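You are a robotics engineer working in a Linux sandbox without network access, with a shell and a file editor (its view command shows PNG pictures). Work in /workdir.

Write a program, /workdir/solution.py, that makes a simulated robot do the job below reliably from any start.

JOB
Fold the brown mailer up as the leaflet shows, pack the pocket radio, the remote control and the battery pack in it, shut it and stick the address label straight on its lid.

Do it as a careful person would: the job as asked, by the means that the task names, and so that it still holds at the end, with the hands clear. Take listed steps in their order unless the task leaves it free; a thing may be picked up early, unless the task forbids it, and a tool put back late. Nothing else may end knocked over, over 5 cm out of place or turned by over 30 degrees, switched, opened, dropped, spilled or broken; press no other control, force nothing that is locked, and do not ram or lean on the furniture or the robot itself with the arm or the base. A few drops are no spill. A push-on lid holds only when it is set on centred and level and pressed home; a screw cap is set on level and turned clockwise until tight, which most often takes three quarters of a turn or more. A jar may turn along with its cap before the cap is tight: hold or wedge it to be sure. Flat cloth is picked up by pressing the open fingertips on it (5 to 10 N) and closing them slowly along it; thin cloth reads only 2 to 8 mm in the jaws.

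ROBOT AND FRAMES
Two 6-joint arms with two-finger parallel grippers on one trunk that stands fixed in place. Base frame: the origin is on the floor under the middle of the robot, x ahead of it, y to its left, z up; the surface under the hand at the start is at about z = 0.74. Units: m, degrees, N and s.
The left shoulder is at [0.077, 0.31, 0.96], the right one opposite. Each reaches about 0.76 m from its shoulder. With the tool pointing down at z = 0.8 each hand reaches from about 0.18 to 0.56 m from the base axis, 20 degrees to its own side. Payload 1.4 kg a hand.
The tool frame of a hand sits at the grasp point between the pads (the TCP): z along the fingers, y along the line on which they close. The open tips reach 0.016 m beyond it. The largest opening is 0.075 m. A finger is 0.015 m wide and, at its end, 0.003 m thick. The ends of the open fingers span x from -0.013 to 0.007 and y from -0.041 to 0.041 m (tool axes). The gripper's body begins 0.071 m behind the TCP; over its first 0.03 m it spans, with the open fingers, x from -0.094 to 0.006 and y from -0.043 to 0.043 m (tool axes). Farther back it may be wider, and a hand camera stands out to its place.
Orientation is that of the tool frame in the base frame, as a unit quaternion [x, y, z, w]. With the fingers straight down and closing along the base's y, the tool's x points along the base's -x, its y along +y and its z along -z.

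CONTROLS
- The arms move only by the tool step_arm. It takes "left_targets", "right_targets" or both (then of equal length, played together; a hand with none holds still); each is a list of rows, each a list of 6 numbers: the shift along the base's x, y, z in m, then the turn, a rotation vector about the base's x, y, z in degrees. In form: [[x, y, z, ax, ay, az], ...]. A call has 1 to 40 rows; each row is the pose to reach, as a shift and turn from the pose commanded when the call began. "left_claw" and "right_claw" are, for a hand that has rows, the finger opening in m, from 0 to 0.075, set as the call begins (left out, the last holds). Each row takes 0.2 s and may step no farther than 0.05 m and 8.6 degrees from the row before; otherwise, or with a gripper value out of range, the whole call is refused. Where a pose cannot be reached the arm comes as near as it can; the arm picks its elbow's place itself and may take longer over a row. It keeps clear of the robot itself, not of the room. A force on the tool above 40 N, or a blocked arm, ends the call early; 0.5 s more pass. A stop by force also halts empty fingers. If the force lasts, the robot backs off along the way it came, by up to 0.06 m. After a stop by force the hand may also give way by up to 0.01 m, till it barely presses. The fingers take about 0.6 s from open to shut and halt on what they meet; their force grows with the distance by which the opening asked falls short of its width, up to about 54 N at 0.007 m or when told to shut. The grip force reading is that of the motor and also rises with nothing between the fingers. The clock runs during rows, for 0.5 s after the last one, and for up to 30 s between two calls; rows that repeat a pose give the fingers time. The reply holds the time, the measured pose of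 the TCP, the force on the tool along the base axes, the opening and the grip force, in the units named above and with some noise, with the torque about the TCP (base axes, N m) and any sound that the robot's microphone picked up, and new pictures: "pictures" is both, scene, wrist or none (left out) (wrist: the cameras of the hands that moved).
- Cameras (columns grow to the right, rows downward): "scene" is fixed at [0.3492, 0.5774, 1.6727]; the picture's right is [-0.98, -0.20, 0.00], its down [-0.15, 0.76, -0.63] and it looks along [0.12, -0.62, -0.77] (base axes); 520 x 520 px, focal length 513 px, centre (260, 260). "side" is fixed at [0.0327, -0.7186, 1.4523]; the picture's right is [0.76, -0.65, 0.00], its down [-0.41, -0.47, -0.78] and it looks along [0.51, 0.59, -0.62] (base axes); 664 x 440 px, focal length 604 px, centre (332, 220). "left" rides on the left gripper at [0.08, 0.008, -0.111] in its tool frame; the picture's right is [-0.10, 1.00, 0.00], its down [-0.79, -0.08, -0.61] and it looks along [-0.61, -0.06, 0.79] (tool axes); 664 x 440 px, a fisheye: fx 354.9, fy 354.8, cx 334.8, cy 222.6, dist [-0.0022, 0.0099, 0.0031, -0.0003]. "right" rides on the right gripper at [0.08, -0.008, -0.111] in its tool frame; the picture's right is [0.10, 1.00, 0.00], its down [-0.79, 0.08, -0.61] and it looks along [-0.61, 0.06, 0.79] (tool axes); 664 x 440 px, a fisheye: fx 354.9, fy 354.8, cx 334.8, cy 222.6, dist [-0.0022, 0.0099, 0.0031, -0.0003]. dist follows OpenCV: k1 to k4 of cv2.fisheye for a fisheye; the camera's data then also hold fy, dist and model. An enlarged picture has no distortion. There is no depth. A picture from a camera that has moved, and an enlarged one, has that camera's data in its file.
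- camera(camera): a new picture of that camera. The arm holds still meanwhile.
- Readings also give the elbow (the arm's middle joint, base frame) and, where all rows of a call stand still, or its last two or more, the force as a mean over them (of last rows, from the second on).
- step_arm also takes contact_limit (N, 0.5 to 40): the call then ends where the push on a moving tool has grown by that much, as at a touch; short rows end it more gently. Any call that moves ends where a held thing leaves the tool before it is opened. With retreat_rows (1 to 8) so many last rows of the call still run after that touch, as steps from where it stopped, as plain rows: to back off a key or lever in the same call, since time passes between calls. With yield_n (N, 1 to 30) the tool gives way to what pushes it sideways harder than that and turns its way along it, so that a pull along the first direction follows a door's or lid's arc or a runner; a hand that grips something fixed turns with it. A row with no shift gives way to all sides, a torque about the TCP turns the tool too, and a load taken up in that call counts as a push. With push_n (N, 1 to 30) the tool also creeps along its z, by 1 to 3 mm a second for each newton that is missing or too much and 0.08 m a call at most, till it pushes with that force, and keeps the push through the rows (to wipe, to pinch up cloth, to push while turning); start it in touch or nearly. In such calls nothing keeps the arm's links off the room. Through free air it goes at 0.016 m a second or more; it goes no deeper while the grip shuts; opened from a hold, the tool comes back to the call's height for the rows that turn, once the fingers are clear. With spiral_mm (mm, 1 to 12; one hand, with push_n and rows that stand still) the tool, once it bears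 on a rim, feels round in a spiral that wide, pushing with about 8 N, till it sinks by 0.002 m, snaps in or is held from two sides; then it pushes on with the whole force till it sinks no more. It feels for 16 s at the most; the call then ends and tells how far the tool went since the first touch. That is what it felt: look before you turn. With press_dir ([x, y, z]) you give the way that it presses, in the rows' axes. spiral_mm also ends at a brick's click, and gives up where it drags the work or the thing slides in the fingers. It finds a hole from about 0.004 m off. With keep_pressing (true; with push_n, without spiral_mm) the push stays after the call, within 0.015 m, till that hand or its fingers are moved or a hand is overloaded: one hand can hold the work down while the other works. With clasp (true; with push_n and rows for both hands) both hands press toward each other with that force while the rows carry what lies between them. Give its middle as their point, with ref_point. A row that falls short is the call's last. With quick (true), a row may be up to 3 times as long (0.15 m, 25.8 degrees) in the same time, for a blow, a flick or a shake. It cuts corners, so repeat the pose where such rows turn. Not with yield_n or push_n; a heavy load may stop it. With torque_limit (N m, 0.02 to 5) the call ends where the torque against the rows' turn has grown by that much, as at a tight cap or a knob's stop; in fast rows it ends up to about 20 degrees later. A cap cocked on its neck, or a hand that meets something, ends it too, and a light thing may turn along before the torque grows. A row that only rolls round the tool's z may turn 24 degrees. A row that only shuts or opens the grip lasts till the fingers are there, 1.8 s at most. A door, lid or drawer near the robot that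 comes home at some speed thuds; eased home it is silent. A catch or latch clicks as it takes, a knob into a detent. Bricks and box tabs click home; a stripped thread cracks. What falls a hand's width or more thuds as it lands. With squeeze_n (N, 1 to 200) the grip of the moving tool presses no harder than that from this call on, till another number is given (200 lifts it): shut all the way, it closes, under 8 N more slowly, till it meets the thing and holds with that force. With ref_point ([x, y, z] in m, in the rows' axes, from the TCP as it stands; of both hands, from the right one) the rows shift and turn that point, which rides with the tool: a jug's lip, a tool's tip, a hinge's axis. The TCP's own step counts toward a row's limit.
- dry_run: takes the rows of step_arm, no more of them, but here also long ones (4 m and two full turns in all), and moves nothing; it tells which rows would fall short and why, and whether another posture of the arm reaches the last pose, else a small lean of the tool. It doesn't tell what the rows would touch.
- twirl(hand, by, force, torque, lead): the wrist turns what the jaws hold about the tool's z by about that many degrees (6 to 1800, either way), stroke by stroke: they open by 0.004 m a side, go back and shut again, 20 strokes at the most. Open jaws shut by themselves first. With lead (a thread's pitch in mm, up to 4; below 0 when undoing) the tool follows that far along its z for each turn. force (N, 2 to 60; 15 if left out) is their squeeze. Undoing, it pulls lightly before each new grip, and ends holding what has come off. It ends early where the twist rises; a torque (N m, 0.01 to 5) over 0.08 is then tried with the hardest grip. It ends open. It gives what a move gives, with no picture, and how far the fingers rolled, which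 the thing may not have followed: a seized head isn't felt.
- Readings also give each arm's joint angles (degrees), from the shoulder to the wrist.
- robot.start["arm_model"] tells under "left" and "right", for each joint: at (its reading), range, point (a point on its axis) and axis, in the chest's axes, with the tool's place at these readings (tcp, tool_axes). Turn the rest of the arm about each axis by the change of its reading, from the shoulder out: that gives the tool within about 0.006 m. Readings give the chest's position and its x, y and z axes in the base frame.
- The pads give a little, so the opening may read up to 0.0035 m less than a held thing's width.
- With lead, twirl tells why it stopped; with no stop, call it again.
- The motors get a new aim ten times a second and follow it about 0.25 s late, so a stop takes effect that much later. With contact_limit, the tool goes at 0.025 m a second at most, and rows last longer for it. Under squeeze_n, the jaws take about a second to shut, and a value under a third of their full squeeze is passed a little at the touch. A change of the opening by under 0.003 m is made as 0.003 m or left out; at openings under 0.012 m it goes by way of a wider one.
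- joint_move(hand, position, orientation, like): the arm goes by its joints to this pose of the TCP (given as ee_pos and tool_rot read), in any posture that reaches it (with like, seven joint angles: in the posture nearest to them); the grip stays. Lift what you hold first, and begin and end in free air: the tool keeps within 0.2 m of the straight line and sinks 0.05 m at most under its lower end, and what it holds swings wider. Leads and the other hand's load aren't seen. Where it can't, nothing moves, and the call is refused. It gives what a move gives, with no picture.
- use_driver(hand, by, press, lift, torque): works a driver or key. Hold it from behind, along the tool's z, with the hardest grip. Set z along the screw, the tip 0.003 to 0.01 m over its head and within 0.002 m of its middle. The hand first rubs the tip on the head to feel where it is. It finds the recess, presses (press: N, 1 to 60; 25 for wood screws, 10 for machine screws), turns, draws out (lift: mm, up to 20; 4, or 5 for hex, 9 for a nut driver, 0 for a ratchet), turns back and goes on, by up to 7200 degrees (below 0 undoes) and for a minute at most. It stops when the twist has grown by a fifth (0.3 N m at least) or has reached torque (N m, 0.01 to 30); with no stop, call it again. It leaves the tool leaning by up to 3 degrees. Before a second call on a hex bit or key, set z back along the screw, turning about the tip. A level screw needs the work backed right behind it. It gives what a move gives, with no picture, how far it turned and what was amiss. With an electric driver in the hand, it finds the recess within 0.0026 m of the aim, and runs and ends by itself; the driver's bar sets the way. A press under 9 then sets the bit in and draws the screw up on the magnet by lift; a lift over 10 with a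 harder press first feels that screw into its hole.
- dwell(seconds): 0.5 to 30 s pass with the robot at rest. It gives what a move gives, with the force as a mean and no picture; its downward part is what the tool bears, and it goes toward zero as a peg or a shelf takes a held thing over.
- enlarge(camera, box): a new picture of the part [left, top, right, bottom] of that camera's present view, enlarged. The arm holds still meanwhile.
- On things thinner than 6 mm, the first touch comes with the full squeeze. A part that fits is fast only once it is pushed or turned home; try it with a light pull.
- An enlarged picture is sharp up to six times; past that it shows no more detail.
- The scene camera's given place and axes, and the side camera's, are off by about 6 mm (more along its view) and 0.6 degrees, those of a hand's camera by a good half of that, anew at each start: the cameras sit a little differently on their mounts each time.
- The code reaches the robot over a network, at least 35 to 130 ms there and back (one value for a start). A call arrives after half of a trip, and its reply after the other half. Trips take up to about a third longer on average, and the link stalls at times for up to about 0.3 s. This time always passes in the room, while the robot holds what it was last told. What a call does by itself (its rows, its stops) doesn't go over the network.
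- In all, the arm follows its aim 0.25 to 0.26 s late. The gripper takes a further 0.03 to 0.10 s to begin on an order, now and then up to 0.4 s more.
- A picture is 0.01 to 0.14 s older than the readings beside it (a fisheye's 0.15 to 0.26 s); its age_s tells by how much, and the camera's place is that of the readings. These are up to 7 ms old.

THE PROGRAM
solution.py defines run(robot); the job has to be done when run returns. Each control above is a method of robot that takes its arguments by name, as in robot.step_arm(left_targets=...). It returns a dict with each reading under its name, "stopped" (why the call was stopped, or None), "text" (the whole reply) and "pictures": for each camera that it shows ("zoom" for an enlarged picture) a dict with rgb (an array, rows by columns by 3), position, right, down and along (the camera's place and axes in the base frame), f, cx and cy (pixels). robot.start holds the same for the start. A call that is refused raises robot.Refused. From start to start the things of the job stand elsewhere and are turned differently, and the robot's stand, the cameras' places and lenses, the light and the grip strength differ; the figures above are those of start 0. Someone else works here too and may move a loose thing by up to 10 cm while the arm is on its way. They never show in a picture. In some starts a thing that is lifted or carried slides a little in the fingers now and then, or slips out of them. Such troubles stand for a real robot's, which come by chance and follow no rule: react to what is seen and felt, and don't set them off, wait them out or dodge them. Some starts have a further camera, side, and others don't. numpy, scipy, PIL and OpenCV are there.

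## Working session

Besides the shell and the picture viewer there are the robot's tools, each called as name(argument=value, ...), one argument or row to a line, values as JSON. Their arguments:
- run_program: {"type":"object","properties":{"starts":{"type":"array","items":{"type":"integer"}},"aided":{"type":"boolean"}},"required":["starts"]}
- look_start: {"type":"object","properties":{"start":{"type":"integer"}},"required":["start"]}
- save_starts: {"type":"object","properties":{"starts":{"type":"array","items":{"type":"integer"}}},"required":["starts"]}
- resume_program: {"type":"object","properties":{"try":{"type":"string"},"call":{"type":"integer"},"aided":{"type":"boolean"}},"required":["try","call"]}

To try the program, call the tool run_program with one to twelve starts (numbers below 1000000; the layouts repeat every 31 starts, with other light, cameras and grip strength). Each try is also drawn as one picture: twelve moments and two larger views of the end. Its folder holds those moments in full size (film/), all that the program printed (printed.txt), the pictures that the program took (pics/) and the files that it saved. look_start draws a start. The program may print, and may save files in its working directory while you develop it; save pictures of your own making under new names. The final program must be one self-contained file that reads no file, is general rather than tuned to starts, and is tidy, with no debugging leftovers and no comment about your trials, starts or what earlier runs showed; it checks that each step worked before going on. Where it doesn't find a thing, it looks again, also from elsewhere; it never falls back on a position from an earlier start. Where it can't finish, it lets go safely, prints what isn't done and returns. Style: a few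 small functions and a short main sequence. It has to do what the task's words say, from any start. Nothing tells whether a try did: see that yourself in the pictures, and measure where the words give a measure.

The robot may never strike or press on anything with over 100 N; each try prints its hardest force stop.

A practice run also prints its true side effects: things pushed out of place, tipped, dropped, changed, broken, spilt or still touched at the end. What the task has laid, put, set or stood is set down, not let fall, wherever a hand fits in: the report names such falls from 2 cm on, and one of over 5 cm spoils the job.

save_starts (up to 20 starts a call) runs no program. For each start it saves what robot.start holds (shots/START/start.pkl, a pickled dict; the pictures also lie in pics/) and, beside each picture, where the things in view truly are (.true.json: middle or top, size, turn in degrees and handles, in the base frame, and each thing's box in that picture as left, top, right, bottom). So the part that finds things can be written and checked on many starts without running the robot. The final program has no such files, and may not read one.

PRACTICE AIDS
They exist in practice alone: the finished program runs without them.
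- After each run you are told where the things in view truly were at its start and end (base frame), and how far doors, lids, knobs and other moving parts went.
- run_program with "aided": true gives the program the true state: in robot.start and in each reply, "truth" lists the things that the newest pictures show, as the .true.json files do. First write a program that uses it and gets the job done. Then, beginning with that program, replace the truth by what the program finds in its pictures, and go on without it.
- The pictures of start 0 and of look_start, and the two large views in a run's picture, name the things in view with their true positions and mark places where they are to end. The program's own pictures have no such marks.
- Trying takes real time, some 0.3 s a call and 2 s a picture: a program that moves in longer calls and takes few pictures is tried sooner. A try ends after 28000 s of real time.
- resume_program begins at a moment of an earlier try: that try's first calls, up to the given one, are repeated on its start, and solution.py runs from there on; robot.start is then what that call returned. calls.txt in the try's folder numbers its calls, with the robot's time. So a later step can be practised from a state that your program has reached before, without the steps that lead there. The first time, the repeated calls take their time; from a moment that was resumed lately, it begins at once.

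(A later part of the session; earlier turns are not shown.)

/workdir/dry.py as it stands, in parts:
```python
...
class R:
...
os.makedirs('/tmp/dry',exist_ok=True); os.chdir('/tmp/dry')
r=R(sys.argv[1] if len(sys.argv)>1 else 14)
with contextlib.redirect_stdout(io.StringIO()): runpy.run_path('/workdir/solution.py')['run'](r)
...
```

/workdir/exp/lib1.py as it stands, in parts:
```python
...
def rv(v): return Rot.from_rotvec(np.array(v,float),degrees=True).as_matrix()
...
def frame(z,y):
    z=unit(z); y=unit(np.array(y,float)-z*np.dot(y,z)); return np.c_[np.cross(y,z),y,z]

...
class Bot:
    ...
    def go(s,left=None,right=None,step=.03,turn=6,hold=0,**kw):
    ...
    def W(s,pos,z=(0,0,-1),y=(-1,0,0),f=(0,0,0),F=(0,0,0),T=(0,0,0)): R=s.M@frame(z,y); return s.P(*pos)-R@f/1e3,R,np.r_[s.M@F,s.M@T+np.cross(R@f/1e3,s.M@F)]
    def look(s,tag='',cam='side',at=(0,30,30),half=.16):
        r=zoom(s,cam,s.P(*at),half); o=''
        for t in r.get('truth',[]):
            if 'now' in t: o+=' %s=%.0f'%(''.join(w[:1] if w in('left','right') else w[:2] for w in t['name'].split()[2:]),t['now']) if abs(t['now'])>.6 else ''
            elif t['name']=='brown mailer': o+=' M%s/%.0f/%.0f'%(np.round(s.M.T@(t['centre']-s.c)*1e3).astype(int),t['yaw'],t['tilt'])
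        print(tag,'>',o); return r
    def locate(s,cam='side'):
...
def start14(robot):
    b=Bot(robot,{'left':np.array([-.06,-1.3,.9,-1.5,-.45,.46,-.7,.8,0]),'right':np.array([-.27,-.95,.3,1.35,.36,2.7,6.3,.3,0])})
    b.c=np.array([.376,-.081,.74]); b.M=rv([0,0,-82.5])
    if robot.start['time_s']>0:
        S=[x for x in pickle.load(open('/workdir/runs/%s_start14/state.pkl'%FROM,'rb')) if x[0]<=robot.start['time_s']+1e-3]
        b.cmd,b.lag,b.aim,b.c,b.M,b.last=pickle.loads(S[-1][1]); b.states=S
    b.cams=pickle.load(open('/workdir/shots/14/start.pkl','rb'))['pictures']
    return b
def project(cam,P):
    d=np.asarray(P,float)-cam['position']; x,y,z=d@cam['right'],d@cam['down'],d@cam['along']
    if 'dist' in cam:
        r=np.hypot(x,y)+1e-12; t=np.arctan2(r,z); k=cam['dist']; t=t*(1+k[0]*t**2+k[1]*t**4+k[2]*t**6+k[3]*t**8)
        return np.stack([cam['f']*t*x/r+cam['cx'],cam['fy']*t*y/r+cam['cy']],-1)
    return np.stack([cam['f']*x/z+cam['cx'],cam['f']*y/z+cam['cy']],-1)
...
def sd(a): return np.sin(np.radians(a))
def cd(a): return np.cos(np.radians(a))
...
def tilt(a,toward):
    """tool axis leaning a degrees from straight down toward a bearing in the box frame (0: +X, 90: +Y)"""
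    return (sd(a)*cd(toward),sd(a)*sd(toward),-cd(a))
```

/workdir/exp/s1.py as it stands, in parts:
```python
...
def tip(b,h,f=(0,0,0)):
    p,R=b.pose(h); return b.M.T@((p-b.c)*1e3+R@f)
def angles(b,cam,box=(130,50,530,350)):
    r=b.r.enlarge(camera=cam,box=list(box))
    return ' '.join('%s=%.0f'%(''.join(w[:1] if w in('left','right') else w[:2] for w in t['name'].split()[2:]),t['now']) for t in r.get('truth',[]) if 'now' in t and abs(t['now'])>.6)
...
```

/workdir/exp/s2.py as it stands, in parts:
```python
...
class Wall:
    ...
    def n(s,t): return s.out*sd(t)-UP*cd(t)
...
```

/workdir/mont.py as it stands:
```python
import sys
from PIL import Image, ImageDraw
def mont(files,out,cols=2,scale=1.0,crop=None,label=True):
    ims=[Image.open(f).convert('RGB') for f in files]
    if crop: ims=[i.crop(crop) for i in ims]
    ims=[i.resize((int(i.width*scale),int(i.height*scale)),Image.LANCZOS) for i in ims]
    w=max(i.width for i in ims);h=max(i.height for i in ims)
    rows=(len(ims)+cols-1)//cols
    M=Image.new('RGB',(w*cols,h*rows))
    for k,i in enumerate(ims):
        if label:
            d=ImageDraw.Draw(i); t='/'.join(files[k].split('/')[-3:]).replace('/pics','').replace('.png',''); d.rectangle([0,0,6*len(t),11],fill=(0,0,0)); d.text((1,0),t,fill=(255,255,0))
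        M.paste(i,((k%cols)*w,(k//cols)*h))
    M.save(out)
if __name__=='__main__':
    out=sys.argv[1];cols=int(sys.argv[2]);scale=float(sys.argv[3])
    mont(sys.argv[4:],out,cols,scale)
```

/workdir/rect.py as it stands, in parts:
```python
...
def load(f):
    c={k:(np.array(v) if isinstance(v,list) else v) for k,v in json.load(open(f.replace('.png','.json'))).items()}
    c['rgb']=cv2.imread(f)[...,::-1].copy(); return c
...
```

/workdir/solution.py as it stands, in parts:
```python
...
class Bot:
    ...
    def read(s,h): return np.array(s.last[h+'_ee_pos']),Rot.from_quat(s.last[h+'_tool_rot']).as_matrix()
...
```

resume_program(
  try="runs/034_start14",
  call=66,
  aided=true,
)

```text
start 14: the program ran to its end; ended at 128 s after 30 calls; force stops 0; side effects: ml box front is still touched; picture: runs/035_start14/film.png
truly, at the start (base frame, m): brown mailer middle [0.376, -0.081, 0.741], turned -82.0 degrees; pocket radio middle [0.334, 0.216, 0.748], turned -82.0 degrees; brown mailer inside top [0.38, -0.08, 0.743], turned -82.0 degrees; remote control middle [0.462, 0.275, 0.748], turned -116.0 degrees; battery pack middle [0.545, 0.192, 0.748], turned -96.0 degrees; address label middle [0.449, -0.428, 0.815], turned -71.0 degrees; brown mailer front wall middle [0.289, -0.093, 0.741], turned to 0.0 degrees (shut 90.0, open 0.0); brown mailer right front ear middle [0.306, -0.21, 0.741], turned to -0.0 degrees (shut 90.0, open 0.0); brown mailer right outer wall middle [0.393, -0.212, 0.741], turned to -0.0 degrees (shut 90.0, open 0.0); brown mailer left front ear middle [0.274, 0.025, 0.741], turned to -0.0 degrees (shut 90.0, open 0.0); brown mailer right wall top middle [0.398, -0.249, 0.741], turned to 0.0 degrees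 (shut 90.0, open 0.0); brown mailer back wall middle [0.463, -0.069, 0.741], turned to -0.0 degrees (shut 90.0, open 0.0); brown mailer left outer wall middle [0.358, 0.05, 0.741], turned to -0.0 degrees (shut 90.0, open 0.0); brown mailer right back ear middle [0.477, -0.187, 0.741], turned to 0.0 degrees (shut 90.0, open 0.0); brown mailer right inner wall middle [0.403, -0.286, 0.741], turned to 0.0 degrees (shut 90.0, open 0.0); brown mailer left wall top middle [0.353, 0.087, 0.741], turned to 0.0 degrees (shut 90.0, open 0.0)
truly, at the end (base frame, m): brown mailer middle [0.382, -0.075, 0.742], turned -80.0 degrees; pocket radio middle [0.332, 0.219, 0.748], turned -81.0 degrees; brown mailer inside top [0.386, -0.075, 0.743], turned -80.0 degrees; remote control middle [0.462, 0.275, 0.748], turned -116.0 degrees; battery pack middle [0.545, 0.192, 0.748], turned -96.0 degrees; address label middle [0.449, -0.428, 0.815], turned -71.0 degrees; brown mailer front wall middle [0.323, -0.085, 0.775], turned to 80.4 degrees (shut 90.0, open 0.0); brown mailer left front ear middle [0.292, 0.027, 0.772], turned to -28.1 degrees (shut 90.0, open 0.0); brown mailer right front ear middle [0.363, -0.179, 0.778], turned to 81.0 degrees (shut 90.0, open 0.0); brown mailer left outer wall middle [0.359, 0.055, 0.742], turned to 0.1 degrees (shut 90.0, open 0.0); brown mailer right outer wall middle [0.404, -0.206, 0.742], turned to 0.7 degrees (shut 90.0, open 0.0); brown mailer left wall top middle [0.353, 0.092, 0.742], turned to -0.1 degrees (shut 90.0, open 0.0); brown mailer right wall top middle [0.41, -0.243, 0.742], turned to 0.1 degrees (shut 90.0, open 0.0); brown mailer right back ear middle [0.487, -0.178, 0.742], turned to 0.8 degrees (shut 90.0, open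 0.0); brown mailer back wall middle [0.468, -0.06, 0.742], turned to -0.1 degrees (shut 90.0, open 0.0); brown mailer right inner wall middle [0.417, -0.279, 0.743], turned to -0.1 degrees (shut 90.0, open 0.0)
truly, parts that move: brown mailer front wall turns from 90 (shut) to 0 (open) degrees: 0 at the start, 0 to 81.3 on the way, 80.4 at the end; brown mailer right front ear turns from 90 (shut) to 0 (open) degrees: -0 at the start, -28.1 to 155.7 on the way, 81 at the end; brown mailer right outer wall turns from 90 (shut) to 0 (open) degrees: -0 at the start, -0 to 0.7 on the way, 0.7 at the end; brown mailer left front ear turns from 90 (shut) to 0 (open) degrees: -0 at the start, -28.1 to -0 on the way, -28.1 at the end; brown mailer right wall top turns from 90 (shut) to 0 (open) degrees: 0 at the start, -0.1 to 0.1 on the way, 0.1 at the end; brown mailer back wall turns from 90 (shut) to 0 (open) degrees: -0 at the start, -0.1 to 0.2 on the way, -0.1 at the end; brown mailer left outer wall turns from 90 (shut) to 0 (open) degrees: -0 at the start, -0.9 to 0.2 on the way, 0.1 at the end; brown mailer right back ear turns from 90 (shut) to 0 (open) degrees: 0 at the start, 0 to 0.8 on the way, 0.8 at the end
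ear [ 74. -43.  36.] rfrea=156 frwa=80 lfrea=-28
  rest frwa=80 lfrea=-28 rfrea=81
under [241.  14.  39.] frwa=72 lfrea=-28 louwa=-1 rfrea=81 rbaea=1
hook [208.  -4.  39.] frwa=80 lfrea=-28 rouwa=1 rfrea=81 rbaea=1
up [ 66.  -3. 108.] frwa=80 lfrea=-28 rfrea=81 rouwa=1 rbaea=1
over [53. -6. 57.] rfrea=81 frwa=80 lfrea=-28 rouwa=1 rbaea=1
130 0.0428 [82. -8. 31.] rfrea=83 frwa=80 rouwa=1 lfrea=-28 rbaea=1
160 0.0188 [90. -8. 22.] rfrea=88 frwa=80 rouwa=1 lfrea=-28 rbaea=1
180 0.0025 [95. -9. 20.] rfrea=90 rouwa=1 frwa=80 lfrea=-28 rbaea=1
sq 0.002 [95. -9. 20.] rfrea=90 rouwa=1 frwa=80 lfrea=-28 rbaea=1
rest frwa=80 lfrea=-28 rfrea=81 rouwa=1 rbaea=1
 >  M[ 1 -2  2]/-80/0 frwa=80 lfrea=-28 rfrea=81 rouwa=1 rbaea=1
 >  M[ 1 -2  2]/-80/0 frwa=80 lfrea=-28 rfrea=81 rouwa=1 rbaea=1
```

```bash
cd /workdir
grep -n "" runs/035_start14/calls.txt | sed -n 67,80p
cat > exp/e9.py <<'E'
FROM='035'
def run(robot):
    b=start14(robot); W=b.W; b.locate(); h='right'; o='left'; s=1; rr=43
    def H(lean): R=rv([0,s*lean,0])@frame((0,0,-1),(-1,0,0))@rv([0,-10,0]); return dict(z=R[:,2],y=R[:,1])
    def P(x,z,lean,w=0,F=(0,0)): return W((s*x,-15,z),f=(0,s*w/2,0),F=(s*F[0],0,F[1]),**H(lean))
    d=lambda t:np.array([cd(t),sd(t)]); n=lambda t:np.array([sd(t),-cd(t)])
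    pt=lambda a,be:np.array([98.3,1.3])+68*d(a)+6.8*d(a+be/2)+rr*d(a+be)+n(a+be)*2
    p,Q,F=b.aim[o]; b.go(**{o:[(p+[0,0,.1],Q,F*0)],h:[P(275,150,20),P(265,90,40)],h+'_claw':0})
    b.go(**{h:[P(245,62,40),P(205,62,40)]},step=.015); print('under',np.round(tip(b,h)),angles(b,h))
    b.go(**{o:[(p,Q,F*0),(p,Q,F)],h:[P(*pt(31,0),40)]},step=.01); print('hook',np.round(tip(b,h)),angles(b,h))
    for T in (0,5,25):
        b.go(**{h:[P(*pt(a,be),40-a/6,F=-1.5*n(a+be)) for a,be in ((40,12),(50,17),(60,22),(70,28))]},step=.015); print('up',np.round(tip(b,h)),angles(b,h))
        if T: robot.dwell(seconds=T); print('  ',angles(b,h))
        b.go(**{h:[P(*pt(50,10),35),P(*pt(30,0),40),P(*(pt(25,0)+[20,0]),40)]},step=.015); print('rest',angles(b,h))
E
./mk e9
```

```text
67:67 94.4 s enlarge
68:68 94.4 s enlarge
69:69 96.8 s step_arm
70:70 100.0 s step_arm
71:71 100.0 s enlarge
72:72 103.0 s step_arm
73:73 103.1 s enlarge
74:74 107.7 s step_arm
75:75 109.4 s step_arm
76:76 109.5 s enlarge
77:77 111.5 s step_arm
78:78 111.5 s enlarge
79:79 114.9 s step_arm
80:80 115.0 s enlarge
  File "/workdir/solution.py", line 43, in go
    if not (np.all(q>LIM[:,0]+1) and np.all(q<LIM[:,1]-1)): raise RuntimeError(f'reach {h} {np.round(s.M.T@(w[0]-s.c)*1e3)} {q}')
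                                                            ^^^^^^^^^^^^^^^^^^^^^^^^^^^^^^^^^^^^^^^^^^^^^^^^^^^^^^^^^^^^^^^^^^^^^
RuntimeError: reach left [-557.  -40.  274.] [-33.4337   6.1355  86.6503  87.0241  90.7004 -33.2056]
```

```bash
cd /workdir && python3 - <<'E'
s=open('dry.py').read()
s=s.replace("r=R(sys.argv[1] if len(sys.argv)>1 else 14)","""r=R(14)
if len(sys.argv)>1:
    import re
    F=re.findall(r"FROM='(\\d+)'",open('/workdir/solution.py').read())[-1]
    t=[float(l.split()[1]) for l in open(f'/workdir/runs/{F}_start14/calls.txt') if l.split()[0]==sys.argv[1]][0]+.06
    S=[x for x in pickle.load(open(f'/workdir/runs/{F}_start14/state.pkl','rb')) if x[0]<=t]
    r.st.update(pickle.loads(S[-1][1])[5]); r.st.pop('truth',0); r.start.update(r.st); r.start['time_s']=t""")
open('dry.py','w').write(s)
E
sed -i 's/${2:-14}/$2/' mk; ./mk e9 72
```

```text
dry ok 23 calls
```

resume_program(
  try="runs/035_start14",
  call=72,
  aided=true,
)

```text
start 14: the program ran to its end; ended at 159 s after 23 calls; force stops 0; side effects: ml box front is still touched; picture: runs/036_start14/film.png
truly, at the start (base frame, m): brown mailer middle [0.376, -0.081, 0.741], turned -82.0 degrees; pocket radio middle [0.334, 0.216, 0.748], turned -82.0 degrees; brown mailer inside top [0.38, -0.08, 0.743], turned -82.0 degrees; remote control middle [0.462, 0.275, 0.748], turned -116.0 degrees; battery pack middle [0.545, 0.192, 0.748], turned -96.0 degrees; address label middle [0.449, -0.428, 0.815], turned -71.0 degrees; brown mailer front wall middle [0.289, -0.093, 0.741], turned to 0.0 degrees (shut 90.0, open 0.0); brown mailer right front ear middle [0.306, -0.21, 0.741], turned to -0.0 degrees (shut 90.0, open 0.0); brown mailer right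 outer wall middle [0.393, -0.212, 0.741], turned to -0.0 degrees (shut 90.0, open 0.0); brown mailer left front ear middle [0.274, 0.025, 0.741], turned to -0.0 degrees (shut 90.0, open 0.0); brown mailer right wall top middle [0.398, -0.249, 0.741], turned to 0.0 degrees (shut 90.0, open 0.0); brown mailer back wall middle [0.463, -0.069, 0.741], turned to -0.0 degrees (shut 90.0, open 0.0); brown mailer left outer wall middle [0.358, 0.05, 0.741], turned to -0.0 degrees (shut 90.0, open 0.0); brown mailer right back ear middle [0.477, -0.187, 0.741], turned to 0.0 degrees (shut 90.0, open 0.0); brown mailer right inner wall middle [0.403, -0.286, 0.741], turned to 0.0 degrees (shut 90.0, open 0.0); brown mailer left wall top middle [0.353, 0.087, 0.741], turned to 0.0 degrees (shut 90.0, open 0.0)
truly, at the end (base frame, m): brown mailer middle [0.382, -0.074, 0.742], turned -80.0 degrees; pocket radio middle [0.332, 0.221, 0.748], turned -80.0 degrees; brown mailer inside top [0.386, -0.073, 0.743], turned -80.0 degrees; remote control middle [0.462, 0.275, 0.748], turned -116.0 degrees; battery pack middle [0.545, 0.192, 0.748], turned -96.0 degrees; address label middle [0.449, -0.428, 0.815], turned -71.0 degrees; brown mailer front wall middle [0.324, -0.085, 0.775], turned to 80.6 degrees (shut 90.0, open 0.0); brown mailer left front ear middle [0.292, 0.027, 0.772], turned to -28.0 degrees (shut 90.0, open 0.0); brown mailer right inner wall middle [0.413, -0.246, 0.818], turned to 1.4 degrees (shut 90.0, open 0.0); brown mailer right wall top middle [0.409, -0.222, 0.791], turned to 1.3 degrees (shut 90.0, open 0.0); brown mailer left outer wall middle [0.359, 0.056, 0.742], turned to 0.1 degrees (shut 90.0, open 0.0); brown mailer right outer wall middle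 [0.404, -0.195, 0.765], turned to 44.0 degrees (shut 90.0, open 0.0); label feeder middle [0.485, -0.416, 0.777], turned -71.0 degrees; brown mailer left wall top middle [0.352, 0.093, 0.742], turned to -0.1 degrees (shut 90.0, open 0.0); brown mailer right front ear middle [0.364, -0.178, 0.778], turned to 81.0 degrees (shut 90.0, open 0.0); brown mailer back wall middle [0.469, -0.058, 0.742], turned to -0.5 degrees (shut 90.0, open 0.0)
truly, parts that move: brown mailer front wall turns from 90 (shut) to 0 (open) degrees: 0 at the start, 0 to 80.6 on the way, 80.6 at the end; brown mailer right front ear turns from 90 (shut) to 0 (open) degrees: -0 at the start, -0 to 155.7 on the way, 81 at the end; brown mailer right outer wall turns from 90 (shut) to 0 (open) degrees: -0 at the start, -0 to 80.1 on the way, 44 at the end; brown mailer left front ear turns from 90 (shut) to 0 (open) degrees: -0 at the start, -28.1 to -0 on the way, -28 at the end; brown mailer right wall top turns from 90 (shut) to 0 (open) degrees: 0 at the start, -0.1 to 9.5 on the way, 1.3 at the end; brown mailer back wall turns from 90 (shut) to 0 (open) degrees: -0 at the start, -0.5 to -0 on the way, -0.5 at the end; brown mailer left outer wall turns from 90 (shut) to 0 (open) degrees: -0 at the start, -1.1 to 0.2 on the way, 0.1 at the end; brown mailer right back ear turns from 90 (shut) to 0 (open) degrees: 0 at the start, 0 to 1 on the way, 0.9 at the end
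under [212. -12.  59.] rinwa=3 frwa=66 lfrea=-28 rwato=3 rouwa=5 louwa=-1 rfrea=81 rbaea=1
hook [205. -12.  57.] rinwa=9 frwa=80 lfrea=-28 rwato=10 rouwa=24 rfrea=81 rbaea=1
up [115. -14. 115.] rinwa=6 frwa=80 rwato=7 lfrea=-28 rouwa=78 rfrea=86 rbaea=1
rest rinwa=1 frwa=80 lfrea=-28 rwato=1 rouwa=35 rfrea=81
up [115. -15. 115.] rinwa=3 frwa=81 rwato=4 lfrea=-28 rouwa=80 rfrea=87 rbaea=1
   rinwa=3 frwa=81 rwato=4 lfrea=-28 rouwa=80 rfrea=87 rbaea=1
rest frwa=81 rinwa=1 lfrea=-28 rwato=1 rouwa=43 rfrea=81
up [116. -15. 115.] rinwa=2 frwa=81 rwato=3 lfrea=-28 rouwa=80 rfrea=87 rbaea=1
   rinwa=2 frwa=81 rwato=3 lfrea=-28 rouwa=80 rfrea=87 rbaea=1
rest frwa=81 lfrea=-28 rinwa=1 rwato=1 rouwa=44 rfrea=81
```

```bash
cd /workdir
grep -n "" runs/036_start14/calls.txt | sed -n 72,86p | tr '\n' ';'
cat > exp/e9.py <<'E'
FROM='036'
def run(robot):
    b=start14(robot); W=b.W; b.locate(); h='right'; o='left'; s=1; rr=43; sq=8
    def H(lean): R=rv([0,s*lean,0])@frame((0,0,-1),(-1,0,0))@rv([0,-20,0]); return dict(z=R[:,2],y=R[:,1])
    def P(x,z,lean,w=0,F=(0,0)): return W((s*x,0,z),f=(0,s*w/2,0),F=(s*F[0],0,F[1]),**H(lean))
    d=lambda t:np.array([cd(t),sd(t)]); n=lambda t:np.array([sd(t),-cd(t)])
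    pt=lambda a,be:np.array([98.3,1.3])+68*d(a)+6.8*d(a+be/2)+rr*d(a+be)+n(a+be)*2
    b.go(**{h:[P(*pt(a,be),40-a/6,F=-1.5*n(a+be)) for a,be in ((80,30),(88,45))]},step=.015); print('up',np.round(tip(b,h)),angles(b,h))
    b.go(**{h:[P(*pt(88,45),25,70,F=-1.5*n(133))],h+'_claw':.07},step=.012,hold=1); print('open',angles(b,h))
    b.go(**{h:[P(*pt(90,be),25,70,F=-2*n(80+be)) for be in (55,65,75,85,95,105)]},step=.012); print('over',np.round(tip(b,h,(0,s*35,0))),angles(b,h))
    for B in ((110,120,130),(140,150,160),(170,180,180)):
        way=[]
        for be in B:
            x,z=pt(90,be); lean=min(25,.35*(180-be)); way.append(P(x,z,lean,(99.6-x)/cd(lean),F=(0,-3)))
        r=b.go(**{h:way,h+'_claw':0},squeeze_n=sq,step=.006,hold=2); print(B[-1],r[h+'_opening'],np.round(tip(b,h)),angles(b,h))
    r=b.go(**{h:way[-1:],h+'_claw':0},squeeze_n=40,hold=4); print('sq',r[h+'_opening'],np.round(tip(b,h)),angles(b,h))
    b.go(**{h:[P(95,pt(90,180)[1],0)],h+'_claw':.04},hold=2); b.go(**{h:[P(95,110,0)]}); print('rest',angles(b,h)); b.look(cam='side',at=(90,0,30),half=.1)
E
./mk e9 79
```

```text
72:72 103.0 s step_arm;73:73 103.1 s enlarge;74:74 103.2 s enlarge;75:75 107.7 s step_arm;76:76 109.5 s step_arm;77:77 109.6 s enlarge;78:78 112.5 s step_arm;79:79 112.6 s enlarge;80:80 114.8 s step_arm;81:81 114.8 s enlarge;82:82 117.4 s step_arm;83:83 117.5 s enlarge;84:84 120.0 s step_arm;85:85 120.1 s enlarge;86:86 125.7 s dwell;dry ok 20 calls
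```

resume_program(
  try="runs/036_start14",
  call=80,
  aided=true,
)

```text
start 14: the program ran to its end; ended at 131 s after 20 calls; force stops 0; side effects: ml box front is still touched; picture: runs/037_start14/film.png
truly, at the start (base frame, m): brown mailer middle [0.376, -0.081, 0.741], turned -82.0 degrees; pocket radio middle [0.334, 0.216, 0.748], turned -82.0 degrees; brown mailer inside top [0.38, -0.08, 0.743], turned -82.0 degrees; remote control middle [0.462, 0.275, 0.748], turned -116.0 degrees; battery pack middle [0.545, 0.192, 0.748], turned -96.0 degrees; address label middle [0.449, -0.428, 0.815], turned -71.0 degrees; brown mailer front wall middle [0.289, -0.093, 0.741], turned to 0.0 degrees (shut 90.0, open 0.0); brown mailer right front ear middle [0.306, -0.21, 0.741], turned to -0.0 degrees (shut 90.0, open 0.0); brown mailer right outer wall middle [0.393, -0.212, 0.741], turned to -0.0 degrees (shut 90.0, open 0.0); brown mailer left front ear middle [0.274, 0.025, 0.741], turned to -0.0 degrees (shut 90.0, open 0.0); brown mailer right wall top middle [0.398, -0.249, 0.741], turned to 0.0 degrees (shut 90.0, open 0.0); brown mailer back wall middle [0.463, -0.069, 0.741], turned to -0.0 degrees (shut 90.0, open 0.0); brown mailer left outer wall middle [0.358, 0.05, 0.741], turned to -0.0 degrees (shut 90.0, open 0.0); brown mailer right back ear middle [0.477, -0.187, 0.741], turned to 0.0 degrees (shut 90.0, open 0.0); brown mailer right inner wall middle [0.403, -0.286, 0.741], turned to 0.0 degrees (shut 90.0, open 0.0); brown mailer left wall top middle [0.353, 0.087, 0.741], turned to 0.0 degrees (shut 90.0, open 0.0)
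truly, at the end (base frame, m): brown mailer middle [0.382, -0.074, 0.742], turned -80.0 degrees; pocket radio middle [0.332, 0.221, 0.748], turned -80.0 degrees; brown mailer inside top [0.386, -0.073, 0.743], turned -80.0 degrees; remote control middle [0.462, 0.275, 0.748], turned -116.0 degrees; battery pack middle [0.545, 0.192, 0.748], turned -96.0 degrees; address label middle [0.449, -0.428, 0.815], turned -71.0 degrees; brown mailer right inner wall middle [0.402, -0.184, 0.815], turned to 61.4 degrees (shut 90.0, open 0.0); brown mailer front wall middle [0.324, -0.085, 0.775], turned to 80.7 degrees (shut 90.0, open 0.0); brown mailer left front ear middle [0.292, 0.028, 0.772], turned to -28.1 degrees (shut 90.0, open 0.0); brown mailer right wall top middle [0.408, -0.214, 0.797], turned to 42.3 degrees (shut 90.0, open 0.0); brown mailer right front ear middle [0.365, -0.177, 0.778], turned to 81.0 degrees (shut 90.0, open 0.0); brown mailer right outer wall middle [0.404, -0.192, 0.768], turned to 50.0 degrees (shut 90.0, open 0.0); brown mailer left outer wall middle [0.358, 0.056, 0.742], turned to 0.1 degrees (shut 90.0, open 0.0); brown mailer left wall top middle [0.352, 0.093, 0.742], turned to -0.1 degrees (shut 90.0, open 0.0); brown mailer right back ear middle [0.489, -0.175, 0.742], turned to 0.9 degrees (shut 90.0, open 0.0); brown mailer back wall middle [0.469, -0.058, 0.742], turned to -0.3 degrees (shut 90.0, open 0.0)
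truly, parts that move: brown mailer front wall turns from 90 (shut) to 0 (open) degrees: 0 at the start, 0 to 80.8 on the way, 80.7 at the end; brown mailer right front ear turns from 90 (shut) to 0 (open) degrees: -0 at the start, -0 to 107.7 on the way, 81 at the end; brown mailer right outer wall turns from 90 (shut) to 0 (open) degrees: -0 at the start, -0 to 93 on the way, 50 at the end; brown mailer left front ear turns from 90 (shut) to 0 (open) degrees: -0 at the start, -28.1 to -0 on the way, -28.1 at the end; brown mailer right wall top turns from 90 (shut) to 0 (open) degrees: 0 at the start, -0.1 to 76.4 on the way, 42.3 at the end; brown mailer back wall turns from 90 (shut) to 0 (open) degrees: -0 at the start, -0.3 to -0 on the way, -0.3 at the end; brown mailer left outer wall turns from 90 (shut) to 0 (open) degrees: -0 at the start, -1.1 to 0.2 on the way, 0.1 at the end; brown mailer right back ear turns from 90 (shut) to 0 (open) degrees: 0 at the start, 0 to 1 on the way, 0.9 at the end
up [ 73.  -2. 106.] rinwa=13 rwato=22 frwa=80 lfrea=-28 rouwa=93 rfrea=108 rbaea=1
open rinwa=12 rwato=27 frwa=80 lfrea=-28 rouwa=92 rfrea=105 rbaea=1
over [51. -1. 63.] rwato=76 rouwa=92 rinwa=29 rfrea=99 frwa=80 lfrea=-28 rbaea=1
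130 0.028 [86. -1. 34.] rouwa=89 rinwa=78 rwato=76 rfrea=89 frwa=80 lfrea=-28 rbaea=1
160 0.014 [92. -1. 29.] rinwa=100 rouwa=89 rwato=73 rfrea=89 frwa=81 lfrea=-28 rbaea=1
180 0.009 [95. -2. 26.] rinwa=111 rouwa=90 rfrea=90 rwato=69 frwa=81 lfrea=-28 rbaea=1
sq 0.0087 [95. -2. 26.] rinwa=111 rouwa=90 rfrea=90 rwato=69 frwa=81 lfrea=-28 rbaea=1
rest rinwa=61 frwa=81 lfrea=-28 rwato=42 rfrea=81 rouwa=50 rbaea=1
 >  M[0 0 2]/-80/0 rinwa=61 frwa=81 lfrea=-28 rwato=42 rfrea=81 rouwa=50 rbaea=1
```

```bash
cd /workdir && ls runs/037_start14/pics/*.png | tail -9 | xargs python3 mont.py v/a.png 3 0.6; grep -n "" runs/037_start14/calls.txt | sed -n 81,100p | tr '\n' ';'
```

```text
81:81 114.8 s enlarge;82:82 114.9 s enlarge;83:83 116.3 s step_arm;84:84 116.3 s enlarge;85:85 117.7 s step_arm;86:86 117.8 s enlarge;87:87 119.6 s step_arm;88:88 119.9 s enlarge;89:89 123.0 s step_arm;90:90 123.1 s enlarge;91:91 124.7 s step_arm;92:92 124.7 s enlarge;93:93 126.9 s step_arm;94:94 127.0 s enlarge;95:95 128.6 s step_arm;96:96 128.6 s enlarge;97:97 129.8 s step_arm;98:98 130.9 s step_arm;99:99 131.0 s enlarge;100:100 131.1 s enlarge;
```

View /workdir/v/a.png

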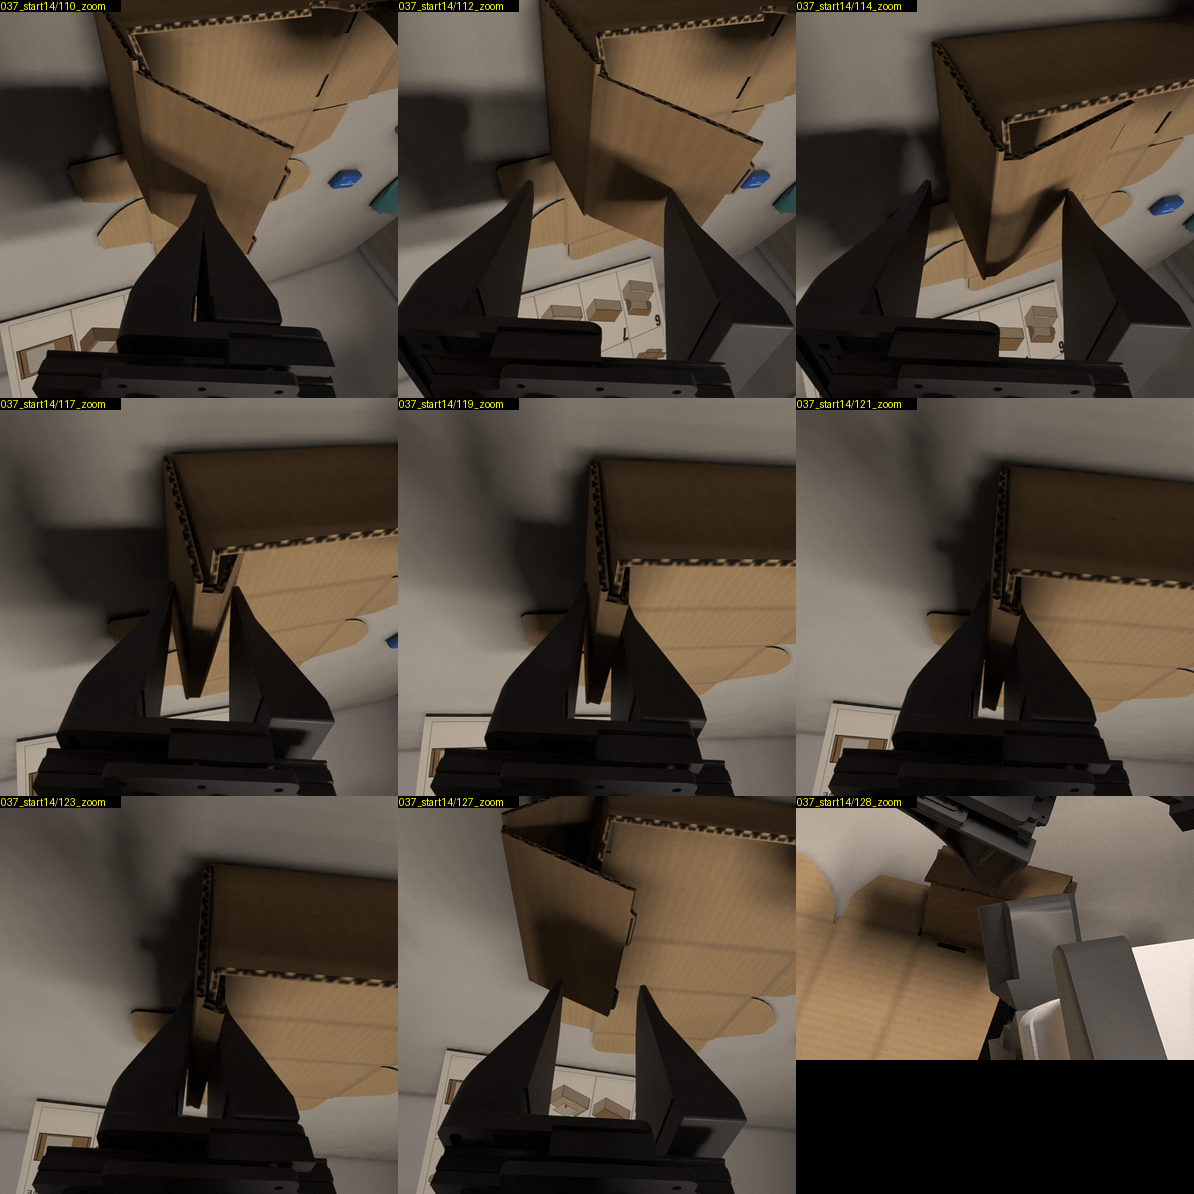

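```bash
cd /workdir
cat > exp/e10.py <<'E'
FROM='037'
def run(robot):
    b=start14(robot); W=b.W; h='right'; o='left'; s=1
    def H(lean): R=rv([0,s*lean,0])@frame((0,0,-1),(-1,0,0))@rv([0,-20,0]); return dict(z=R[:,2],y=R[:,1])
    def go(tag,**k):
        r=b.go(**k); print(tag,r[h+'_opening'],np.round(tip(b,h)),np.round(r[h+'_ft_force']),angles(b,h),[l for l in r['text'].split('\n') if 'click' in l])
    go('drag',right=[W((95,0,20),F=(0,0,-10),**H(0))],hold=2)
    go('lean',right=[W((95,0,20),F=(0,0,-10),**H(-12))],hold=2)
    go('lean0',right=[W((95,0,22),**H(0))],hold=2)
    w=Wall(b,o,(-45,-54),(0,-1),67.5,-35,-1)
    go('front',left=[W(w.c+32*w.d(92),F=(0,0,-6),**w.H(2))],right=[W((95,0,22),**H(0))],hold=3)
    go('drag',right=[W((95,0,16),F=(0,0,-10),**H(0))],hold=2)
    go('sq',right=[W((95,0,20),**H(0))],right_claw=0,squeeze_n=30,hold=4)
    go('open',right=[W((95,0,26),**H(0))],right_claw=.04,hold=2)
E
./mk e10 93
```

```text
dry ok 14 calls
```

resume_program(
  try="runs/037_start14",
  call=93,
  aided=true,
)

```text
start 14: the program ran to its end; ended at 138 s after 14 calls; force stops 0; side effects: ml box front is still touched; ml box right inner is still touched; picture: runs/038_start14/film.png
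truly, at the start (base frame, m): brown mailer middle [0.376, -0.081, 0.741], turned -82.0 degrees; pocket radio middle [0.334, 0.216, 0.748], turned -82.0 degrees; brown mailer inside top [0.38, -0.08, 0.743], turned -82.0 degrees; remote control middle [0.462, 0.275, 0.748], turned -116.0 degrees; battery pack middle [0.545, 0.192, 0.748], turned -96.0 degrees; address label middle [0.449, -0.428, 0.815], turned -71.0 degrees; brown mailer front wall middle [0.289, -0.093, 0.741], turned to 0.0 degrees (shut 90.0, open 0.0); brown mailer right front ear middle [0.306, -0.21, 0.741], turned to -0.0 degrees (shut 90.0, open 0.0); brown mailer right outer wall middle [0.393, -0.212, 0.741], turned to -0.0 degrees (shut 90.0, open 0.0); brown mailer left front ear middle [0.274, 0.025, 0.741], turned to -0.0 degrees (shut 90.0, open 0.0); brown mailer right wall top middle [0.398, -0.249, 0.741], turned to 0.0 degrees (shut 90.0, open 0.0); brown mailer back wall middle [0.463, -0.069, 0.741], turned to -0.0 degrees (shut 90.0, open 0.0); brown mailer left outer wall middle [0.358, 0.05, 0.741], turned to -0.0 degrees (shut 90.0, open 0.0); brown mailer right back ear middle [0.477, -0.187, 0.741], turned to 0.0 degrees (shut 90.0, open 0.0); brown mailer right inner wall middle [0.403, -0.286, 0.741], turned to 0.0 degrees (shut 90.0, open 0.0); brown mailer left wall top middle [0.353, 0.087, 0.741], turned to 0.0 degrees (shut 90.0, open 0.0)
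truly, at the end (base frame, m): brown mailer middle [0.383, -0.075, 0.744], turned -78.0 degrees; pocket radio middle [0.332, 0.221, 0.748], turned -80.0 degrees; brown mailer inside top [0.387, -0.074, 0.746], turned -78.0 degrees; remote control middle [0.462, 0.275, 0.748], turned -116.0 degrees; battery pack middle [0.545, 0.192, 0.748], turned -96.0 degrees; address label middle [0.449, -0.428, 0.815], turned -71.0 degrees; brown mailer right outer wall middle [0.404, -0.172, 0.778], turned to 88.6 degrees (shut 90.0, open 0.0); brown mailer right inner wall middle [0.401, -0.155, 0.784], turned to 99.0 degrees (shut 90.0, open 0.0); brown mailer right front ear middle [0.374, -0.174, 0.778], turned to 89.4 degrees (shut 90.0, open 0.0); brown mailer right wall top middle [0.405, -0.17, 0.814], turned to 61.0 degrees (shut 90.0, open 0.0); brown mailer front wall middle [0.331, -0.086, 0.779], turned to 89.1 degrees (shut 90.0, open 0.0); brown mailer left front ear middle [0.296, 0.026, 0.779], turned to -28.1 degrees (shut 90.0, open 0.0); brown mailer right back ear middle [0.492, -0.174, 0.743], turned to 0.9 degrees (shut 90.0, open 0.0); brown mailer left outer wall middle [0.357, 0.055, 0.745], turned to 0.1 degrees (shut 90.0, open 0.0); brown mailer left wall top middle [0.349, 0.091, 0.745], turned to -0.1 degrees (shut 90.0, open 0.0); brown mailer back wall middle [0.47, -0.057, 0.743], turned to 0.7 degrees (shut 90.0, open 0.0)
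truly, parts that move: brown mailer front wall turns from 90 (shut) to 0 (open) degrees: 0 at the start, 0 to 89.3 on the way, 89.1 at the end; brown mailer right front ear turns from 90 (shut) to 0 (open) degrees: -0 at the start, -0 to 107.7 on the way, 89.4 at the end; brown mailer right outer wall turns from 90 (shut) to 0 (open) degrees: -0 at the start, -0 to 93 on the way, 88.6 at the end; brown mailer left front ear turns from 90 (shut) to 0 (open) degrees: -0 at the start, -28.1 to -0 on the way, -28.1 at the end; brown mailer right wall top turns from 90 (shut) to 0 (open) degrees: 0 at the start, 0 to 76.4 on the way, 61 at the end; brown mailer back wall turns from 90 (shut) to 0 (open) degrees: -0 at the start, -0.3 to 1 on the way, 0.7 at the end; brown mailer left outer wall turns from 90 (shut) to 0 (open) degrees: -0 at the start, -0 to 0.1 on the way, 0.1 at the end; brown mailer right back ear turns from 90 (shut) to 0 (open) degrees: 0 at the start, 0 to 1 on the way, 0.9 at the end
drag 0.0092 [96. -2. 20.] [-1. -1. 13.] rouwa=90 rinwa=112 rfrea=90 rwato=68 frwa=81 lfrea=-28 rbaea=1 []
lean 0.0157 [97. -1. 19.] [-2. -5. 12.] rouwa=90 rinwa=112 rfrea=90 rwato=68 frwa=81 lfrea=-28 rbaea=1 []
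STOP stopped in row 4 (right hand): the held thing left the tool; the commanded pose is now the measured one
lean0 0.0087 [96. -3. 17.] [0. 1. 0.] rouwa=90 rinwa=116 rfrea=90 rwato=64 frwa=81 lfrea=-28 rbaea=1 []
front 0.0087 [97. -2. 21.] [ 1.  0. -2.] rouwa=90 rinwa=115 rfrea=90 rwato=65 frwa=89 lfrea=-28 rbaea=1 []
drag 0.0087 [95. -4. 16.] [-2.  0. 13.] rouwa=90 rinwa=114 rfrea=90 rwato=66 frwa=89 lfrea=-28 rbaea=1 bawa=1 []
sq 0.0084 [95. -3. 18.] [ 2.  1. -0.] rouwa=90 rinwa=114 rfrea=90 rwato=66 frwa=89 lfrea=-28 rbaea=1 bawa=1 []
open 0.0406 [94.  0. 26.] [ 1. -1. -1.] rouwa=89 rinwa=99 rfrea=89 rwato=61 frwa=89 lfrea=-28 rbaea=1 bawa=1 []
```

```bash
cd /workdir && cat > exp/e10.py <<'E'
FROM='037'
def run(robot):
    b=start14(robot); W=b.W; h='right'; o='left'; s=1
    def H(p): R=frame((0,0,-1),(-1,0,0))@rv([0,p,0]); return dict(z=R[:,2],y=R[:,1])
    def go(tag,**k):
        r=b.go(**k); print(tag,r[h+'_opening'],np.round(tip(b,h)),np.round(r[h+'_ft_force']),angles(b,h),[l for l in r['text'].split('\n') if 'click' in l])
    go('loose',right=[W((95,0,26),**H(-20))],right_claw=.013,hold=3)
    go('pitch',right=[W((95,22,28),**H(-40))],hold=1,step=.008)
    go('sq',right=[W((95,22,28),**H(-40))],left=[b.aim[o]],right_claw=0,left_claw=.03,squeeze_n=5,hold=6)
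    for z,F in ((20,4),(14,8),(10,12),(8,18)):
        go(z,right=[W((95,22,z),F=(0,0,-F),**H(-40))],hold=1,step=.004)
    go('open',right=[W((95,22,26),**H(-40))],right_claw=.04,hold=2)
    b.look(cam='side',at=(90,0,30),half=.1)
E
./mk e10 93
```

```text
dry ok 17 calls
```

resume_program(
  try="runs/037_start14",
  call=93,
  aided=true,
)

```text
start 14: the program ran to its end; ended at 139 s after 17 calls; force stops 0; side effects: ml box right side is still touched; ml box right inner is still touched; ml box right roll is still touched; picture: runs/039_start14/film.png
truly, at the start (base frame, m): brown mailer middle [0.376, -0.081, 0.741], turned -82.0 degrees; pocket radio middle [0.334, 0.216, 0.748], turned -82.0 degrees; brown mailer inside top [0.38, -0.08, 0.743], turned -82.0 degrees; remote control middle [0.462, 0.275, 0.748], turned -116.0 degrees; battery pack middle [0.545, 0.192, 0.748], turned -96.0 degrees; address label middle [0.449, -0.428, 0.815], turned -71.0 degrees; brown mailer front wall middle [0.289, -0.093, 0.741], turned to 0.0 degrees (shut 90.0, open 0.0); brown mailer right front ear middle [0.306, -0.21, 0.741], turned to -0.0 degrees (shut 90.0, open 0.0); brown mailer right outer wall middle [0.393, -0.212, 0.741], turned to -0.0 degrees (shut 90.0, open 0.0); brown mailer left front ear middle [0.274, 0.025, 0.741], turned to -0.0 degrees (shut 90.0, open 0.0); brown mailer right wall top middle [0.398, -0.249, 0.741], turned to 0.0 degrees (shut 90.0, open 0.0); brown mailer back wall middle [0.463, -0.069, 0.741], turned to -0.0 degrees (shut 90.0, open 0.0); brown mailer left outer wall middle [0.358, 0.05, 0.741], turned to -0.0 degrees (shut 90.0, open 0.0); brown mailer right back ear middle [0.477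, -0.187, 0.741], turned to 0.0 degrees (shut 90.0, open 0.0); brown mailer right inner wall middle [0.403, -0.286, 0.741], turned to 0.0 degrees (shut 90.0, open 0.0); brown mailer left wall top middle [0.353, 0.087, 0.741], turned to 0.0 degrees (shut 90.0, open 0.0)
truly, at the end (base frame, m): brown mailer middle [0.391, -0.084, 0.746], turned -76.0 degrees; pocket radio middle [0.332, 0.221, 0.748], turned -80.0 degrees; brown mailer inside top [0.395, -0.083, 0.747], turned -76.0 degrees; remote control middle [0.462, 0.275, 0.748], turned -116.0 degrees; battery pack middle [0.545, 0.192, 0.748], turned -96.0 degrees; address label middle [0.449, -0.428, 0.815], turned -71.0 degrees; brown mailer right inner wall middle [0.41, -0.158, 0.79], turned to 89.2 degrees (shut 90.0, open 0.0); brown mailer right outer wall middle [0.415, -0.179, 0.782], turned to 88.3 degrees (shut 90.0, open 0.0); brown mailer left front ear middle [0.295, 0.013, 0.774], turned to -28.0 degrees (shut 90.0, open 0.0); brown mailer right front ear middle [0.38, -0.184, 0.784], turned to 89.1 degrees (shut 90.0, open 0.0); brown mailer right wall top middle [0.415, -0.176, 0.818], turned to 63.1 degrees (shut 90.0, open 0.0); brown mailer front wall middle [0.334, -0.097, 0.779], turned to 81.3 degrees (shut 90.0, open 0.0); brown mailer left outer wall middle [0.36, 0.045, 0.743], turned to 0.5 degrees (shut 90.0, open 0.0); brown mailer right back ear middle [0.504, -0.178, 0.749], turned to 1.2 degrees (shut 90.0, open 0.0); brown mailer left wall top middle [0.351, 0.081, 0.742], turned to 0.1 degrees (shut 90.0, open 0.0); brown mailer back wall middle [0.477, -0.062, 0.745], turned to -0.2 degrees (shut 90.0, open 0.0)
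truly, parts that move: brown mailer front wall turns from 90 (shut) to 0 (open) degrees: 0 at the start, 0 to 81.3 on the way, 81.3 at the end; brown mailer right front ear turns from 90 (shut) to 0 (open) degrees: -0 at the start, -0 to 90 on the way, 89.1 at the end; brown mailer right outer wall turns from 90 (shut) to 0 (open) degrees: -0 at the start, -0 to 90.1 on the way, 88.3 at the end; brown mailer left front ear turns from 90 (shut) to 0 (open) degrees: -0 at the start, -28.1 to -0 on the way, -28 at the end; brown mailer right wall top turns from 90 (shut) to 0 (open) degrees: 0 at the start, 0 to 69 on the way, 63.1 at the end; brown mailer back wall turns from 90 (shut) to 0 (open) degrees: -0 at the start, -0.3 to -0 on the way, -0.2 at the end; brown mailer left outer wall turns from 90 (shut) to 0 (open) degrees: -0 at the start, -0 to 0.5 on the way, 0.5 at the end; brown mailer right back ear turns from 90 (shut) to 0 (open) degrees: 0 at the start, 0 to 1.2 on the way, 1.2 at the end
loose 0.0134 [94. -1. 27.] [-1.  0.  1.] rinwa=108 rouwa=90 rfrea=90 rwato=67 frwa=81 lfrea=-28 rbaea=1 []
pitch 0.0134 [93. 12. 23.] [1. 1. 1.] rouwa=90 rinwa=110 rfrea=90 rwato=66 frwa=81 lfrea=-28 rbaea=1 []
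sq 0.0087 [95. 14. 24.] [ 0.  0. -0.] rouwa=90 rinwa=115 rfrea=90 rwato=65 lfrea=-28 frwa=81 rbaea=1 []
20 0.0087 [94. 17. 21.] [-5. -2. 11.] rouwa=90 rinwa=115 rfrea=90 rwato=65 lfrea=-28 frwa=81 rbaea=1 []
14 0.0087 [92. 22. 20.] [-6. -3. 20.] rouwa=90 rinwa=114 rfrea=90 rwato=65 lfrea=-28 frwa=81 rbaea=1 []
10 0.0087 [93. 22. 17.] [-8. -4. 25.] rouwa=90 rinwa=114 rfrea=90 rwato=66 lfrea=-28 frwa=81 rbaea=1 []
8 0.0087 [93. 19. 12.] [-8. -3. 33.] rouwa=90 rinwa=113 rfrea=90 rwato=67 lfrea=-28 frwa=81 rbaea=1 []
open 0.0398 [93. 21. 25.] [ 1. -0. -2.] rinwa=89 rouwa=88 lfrea=-28 rfrea=89 rwato=63 frwa=81 rbaea=1 []
 >  M[12  7  6]/-76/1 rinwa=89 rouwa=88 lfrea=-28 rfrea=89 rwato=63 frwa=81 rbaea=1
```

```bash
cd /workdir && cat > exp/e10.py <<'E'
FROM='039'
def run(robot):
    b=start14(robot); W=b.W; h='right'; o='left'; s=1
    def H(p): R=frame((0,0,-1),(-1,0,0))@rv([0,p,0]); return dict(z=R[:,2],y=R[:,1])
    def go(tag,**k):
        r=b.go(**k); print(tag,r[h+'_opening'],np.round(tip(b,h)),np.round(r[h+'_ft_force']),angles(b,h),[l for l in r['text'].split('\n') if 'click' in l])
    def eye():
        c=b.r.camera(camera='left')['pictures']['left']; u=project(c,b.P(92,0,15)); b.r.enlarge(camera='left',box=[int(u[0]-90),int(u[1]-60),int(u[0]+90),int(u[1]+60)])
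    p,Q,F=b.aim[o]; b.go(left=[(p+[0,0,.07],Q,F*0),W((-60,0,50),z=tilt(22,0),y=(0,1,0))],left_claw=.075); b.locate(); eye()
    go('loose',right=[W((93,22,22),**H(-40))],right_claw=.02,hold=3); eye()
    go('press',right=[W((93,22,17),F=(0,0,-10),**H(-40))],hold=2); eye()
    for w in (.016,.012,0):
        go(w,right=[W((93,22,17),F=(0,0,-10),**H(-40))],right_claw=w,squeeze_n=20,hold=4); eye()
E
grep -n "" runs/039_start14/calls.txt | sed -n 93,110p | tr '\n' ';'; ./mk e10 98
```

```text
93:93 126.9 s step_arm;94:94 128.3 s step_arm;95:95 128.3 s enlarge;96:96 129.9 s step_arm;97:97 130.0 s enlarge;98:98 132.4 s step_arm;99:99 132.4 s enlarge;100:100 133.6 s step_arm;101:101 133.7 s enlarge;102:102 134.8 s step_arm;103:103 134.9 s enlarge;104:104 135.9 s step_arm;105:105 135.9 s enlarge;106:106 137.1 s step_arm;107:107 137.2 s enlarge;108:108 139.1 s step_arm;109:109 139.2 s enlarge;110:110 139.3 s enlarge;dry ok 25 calls
```

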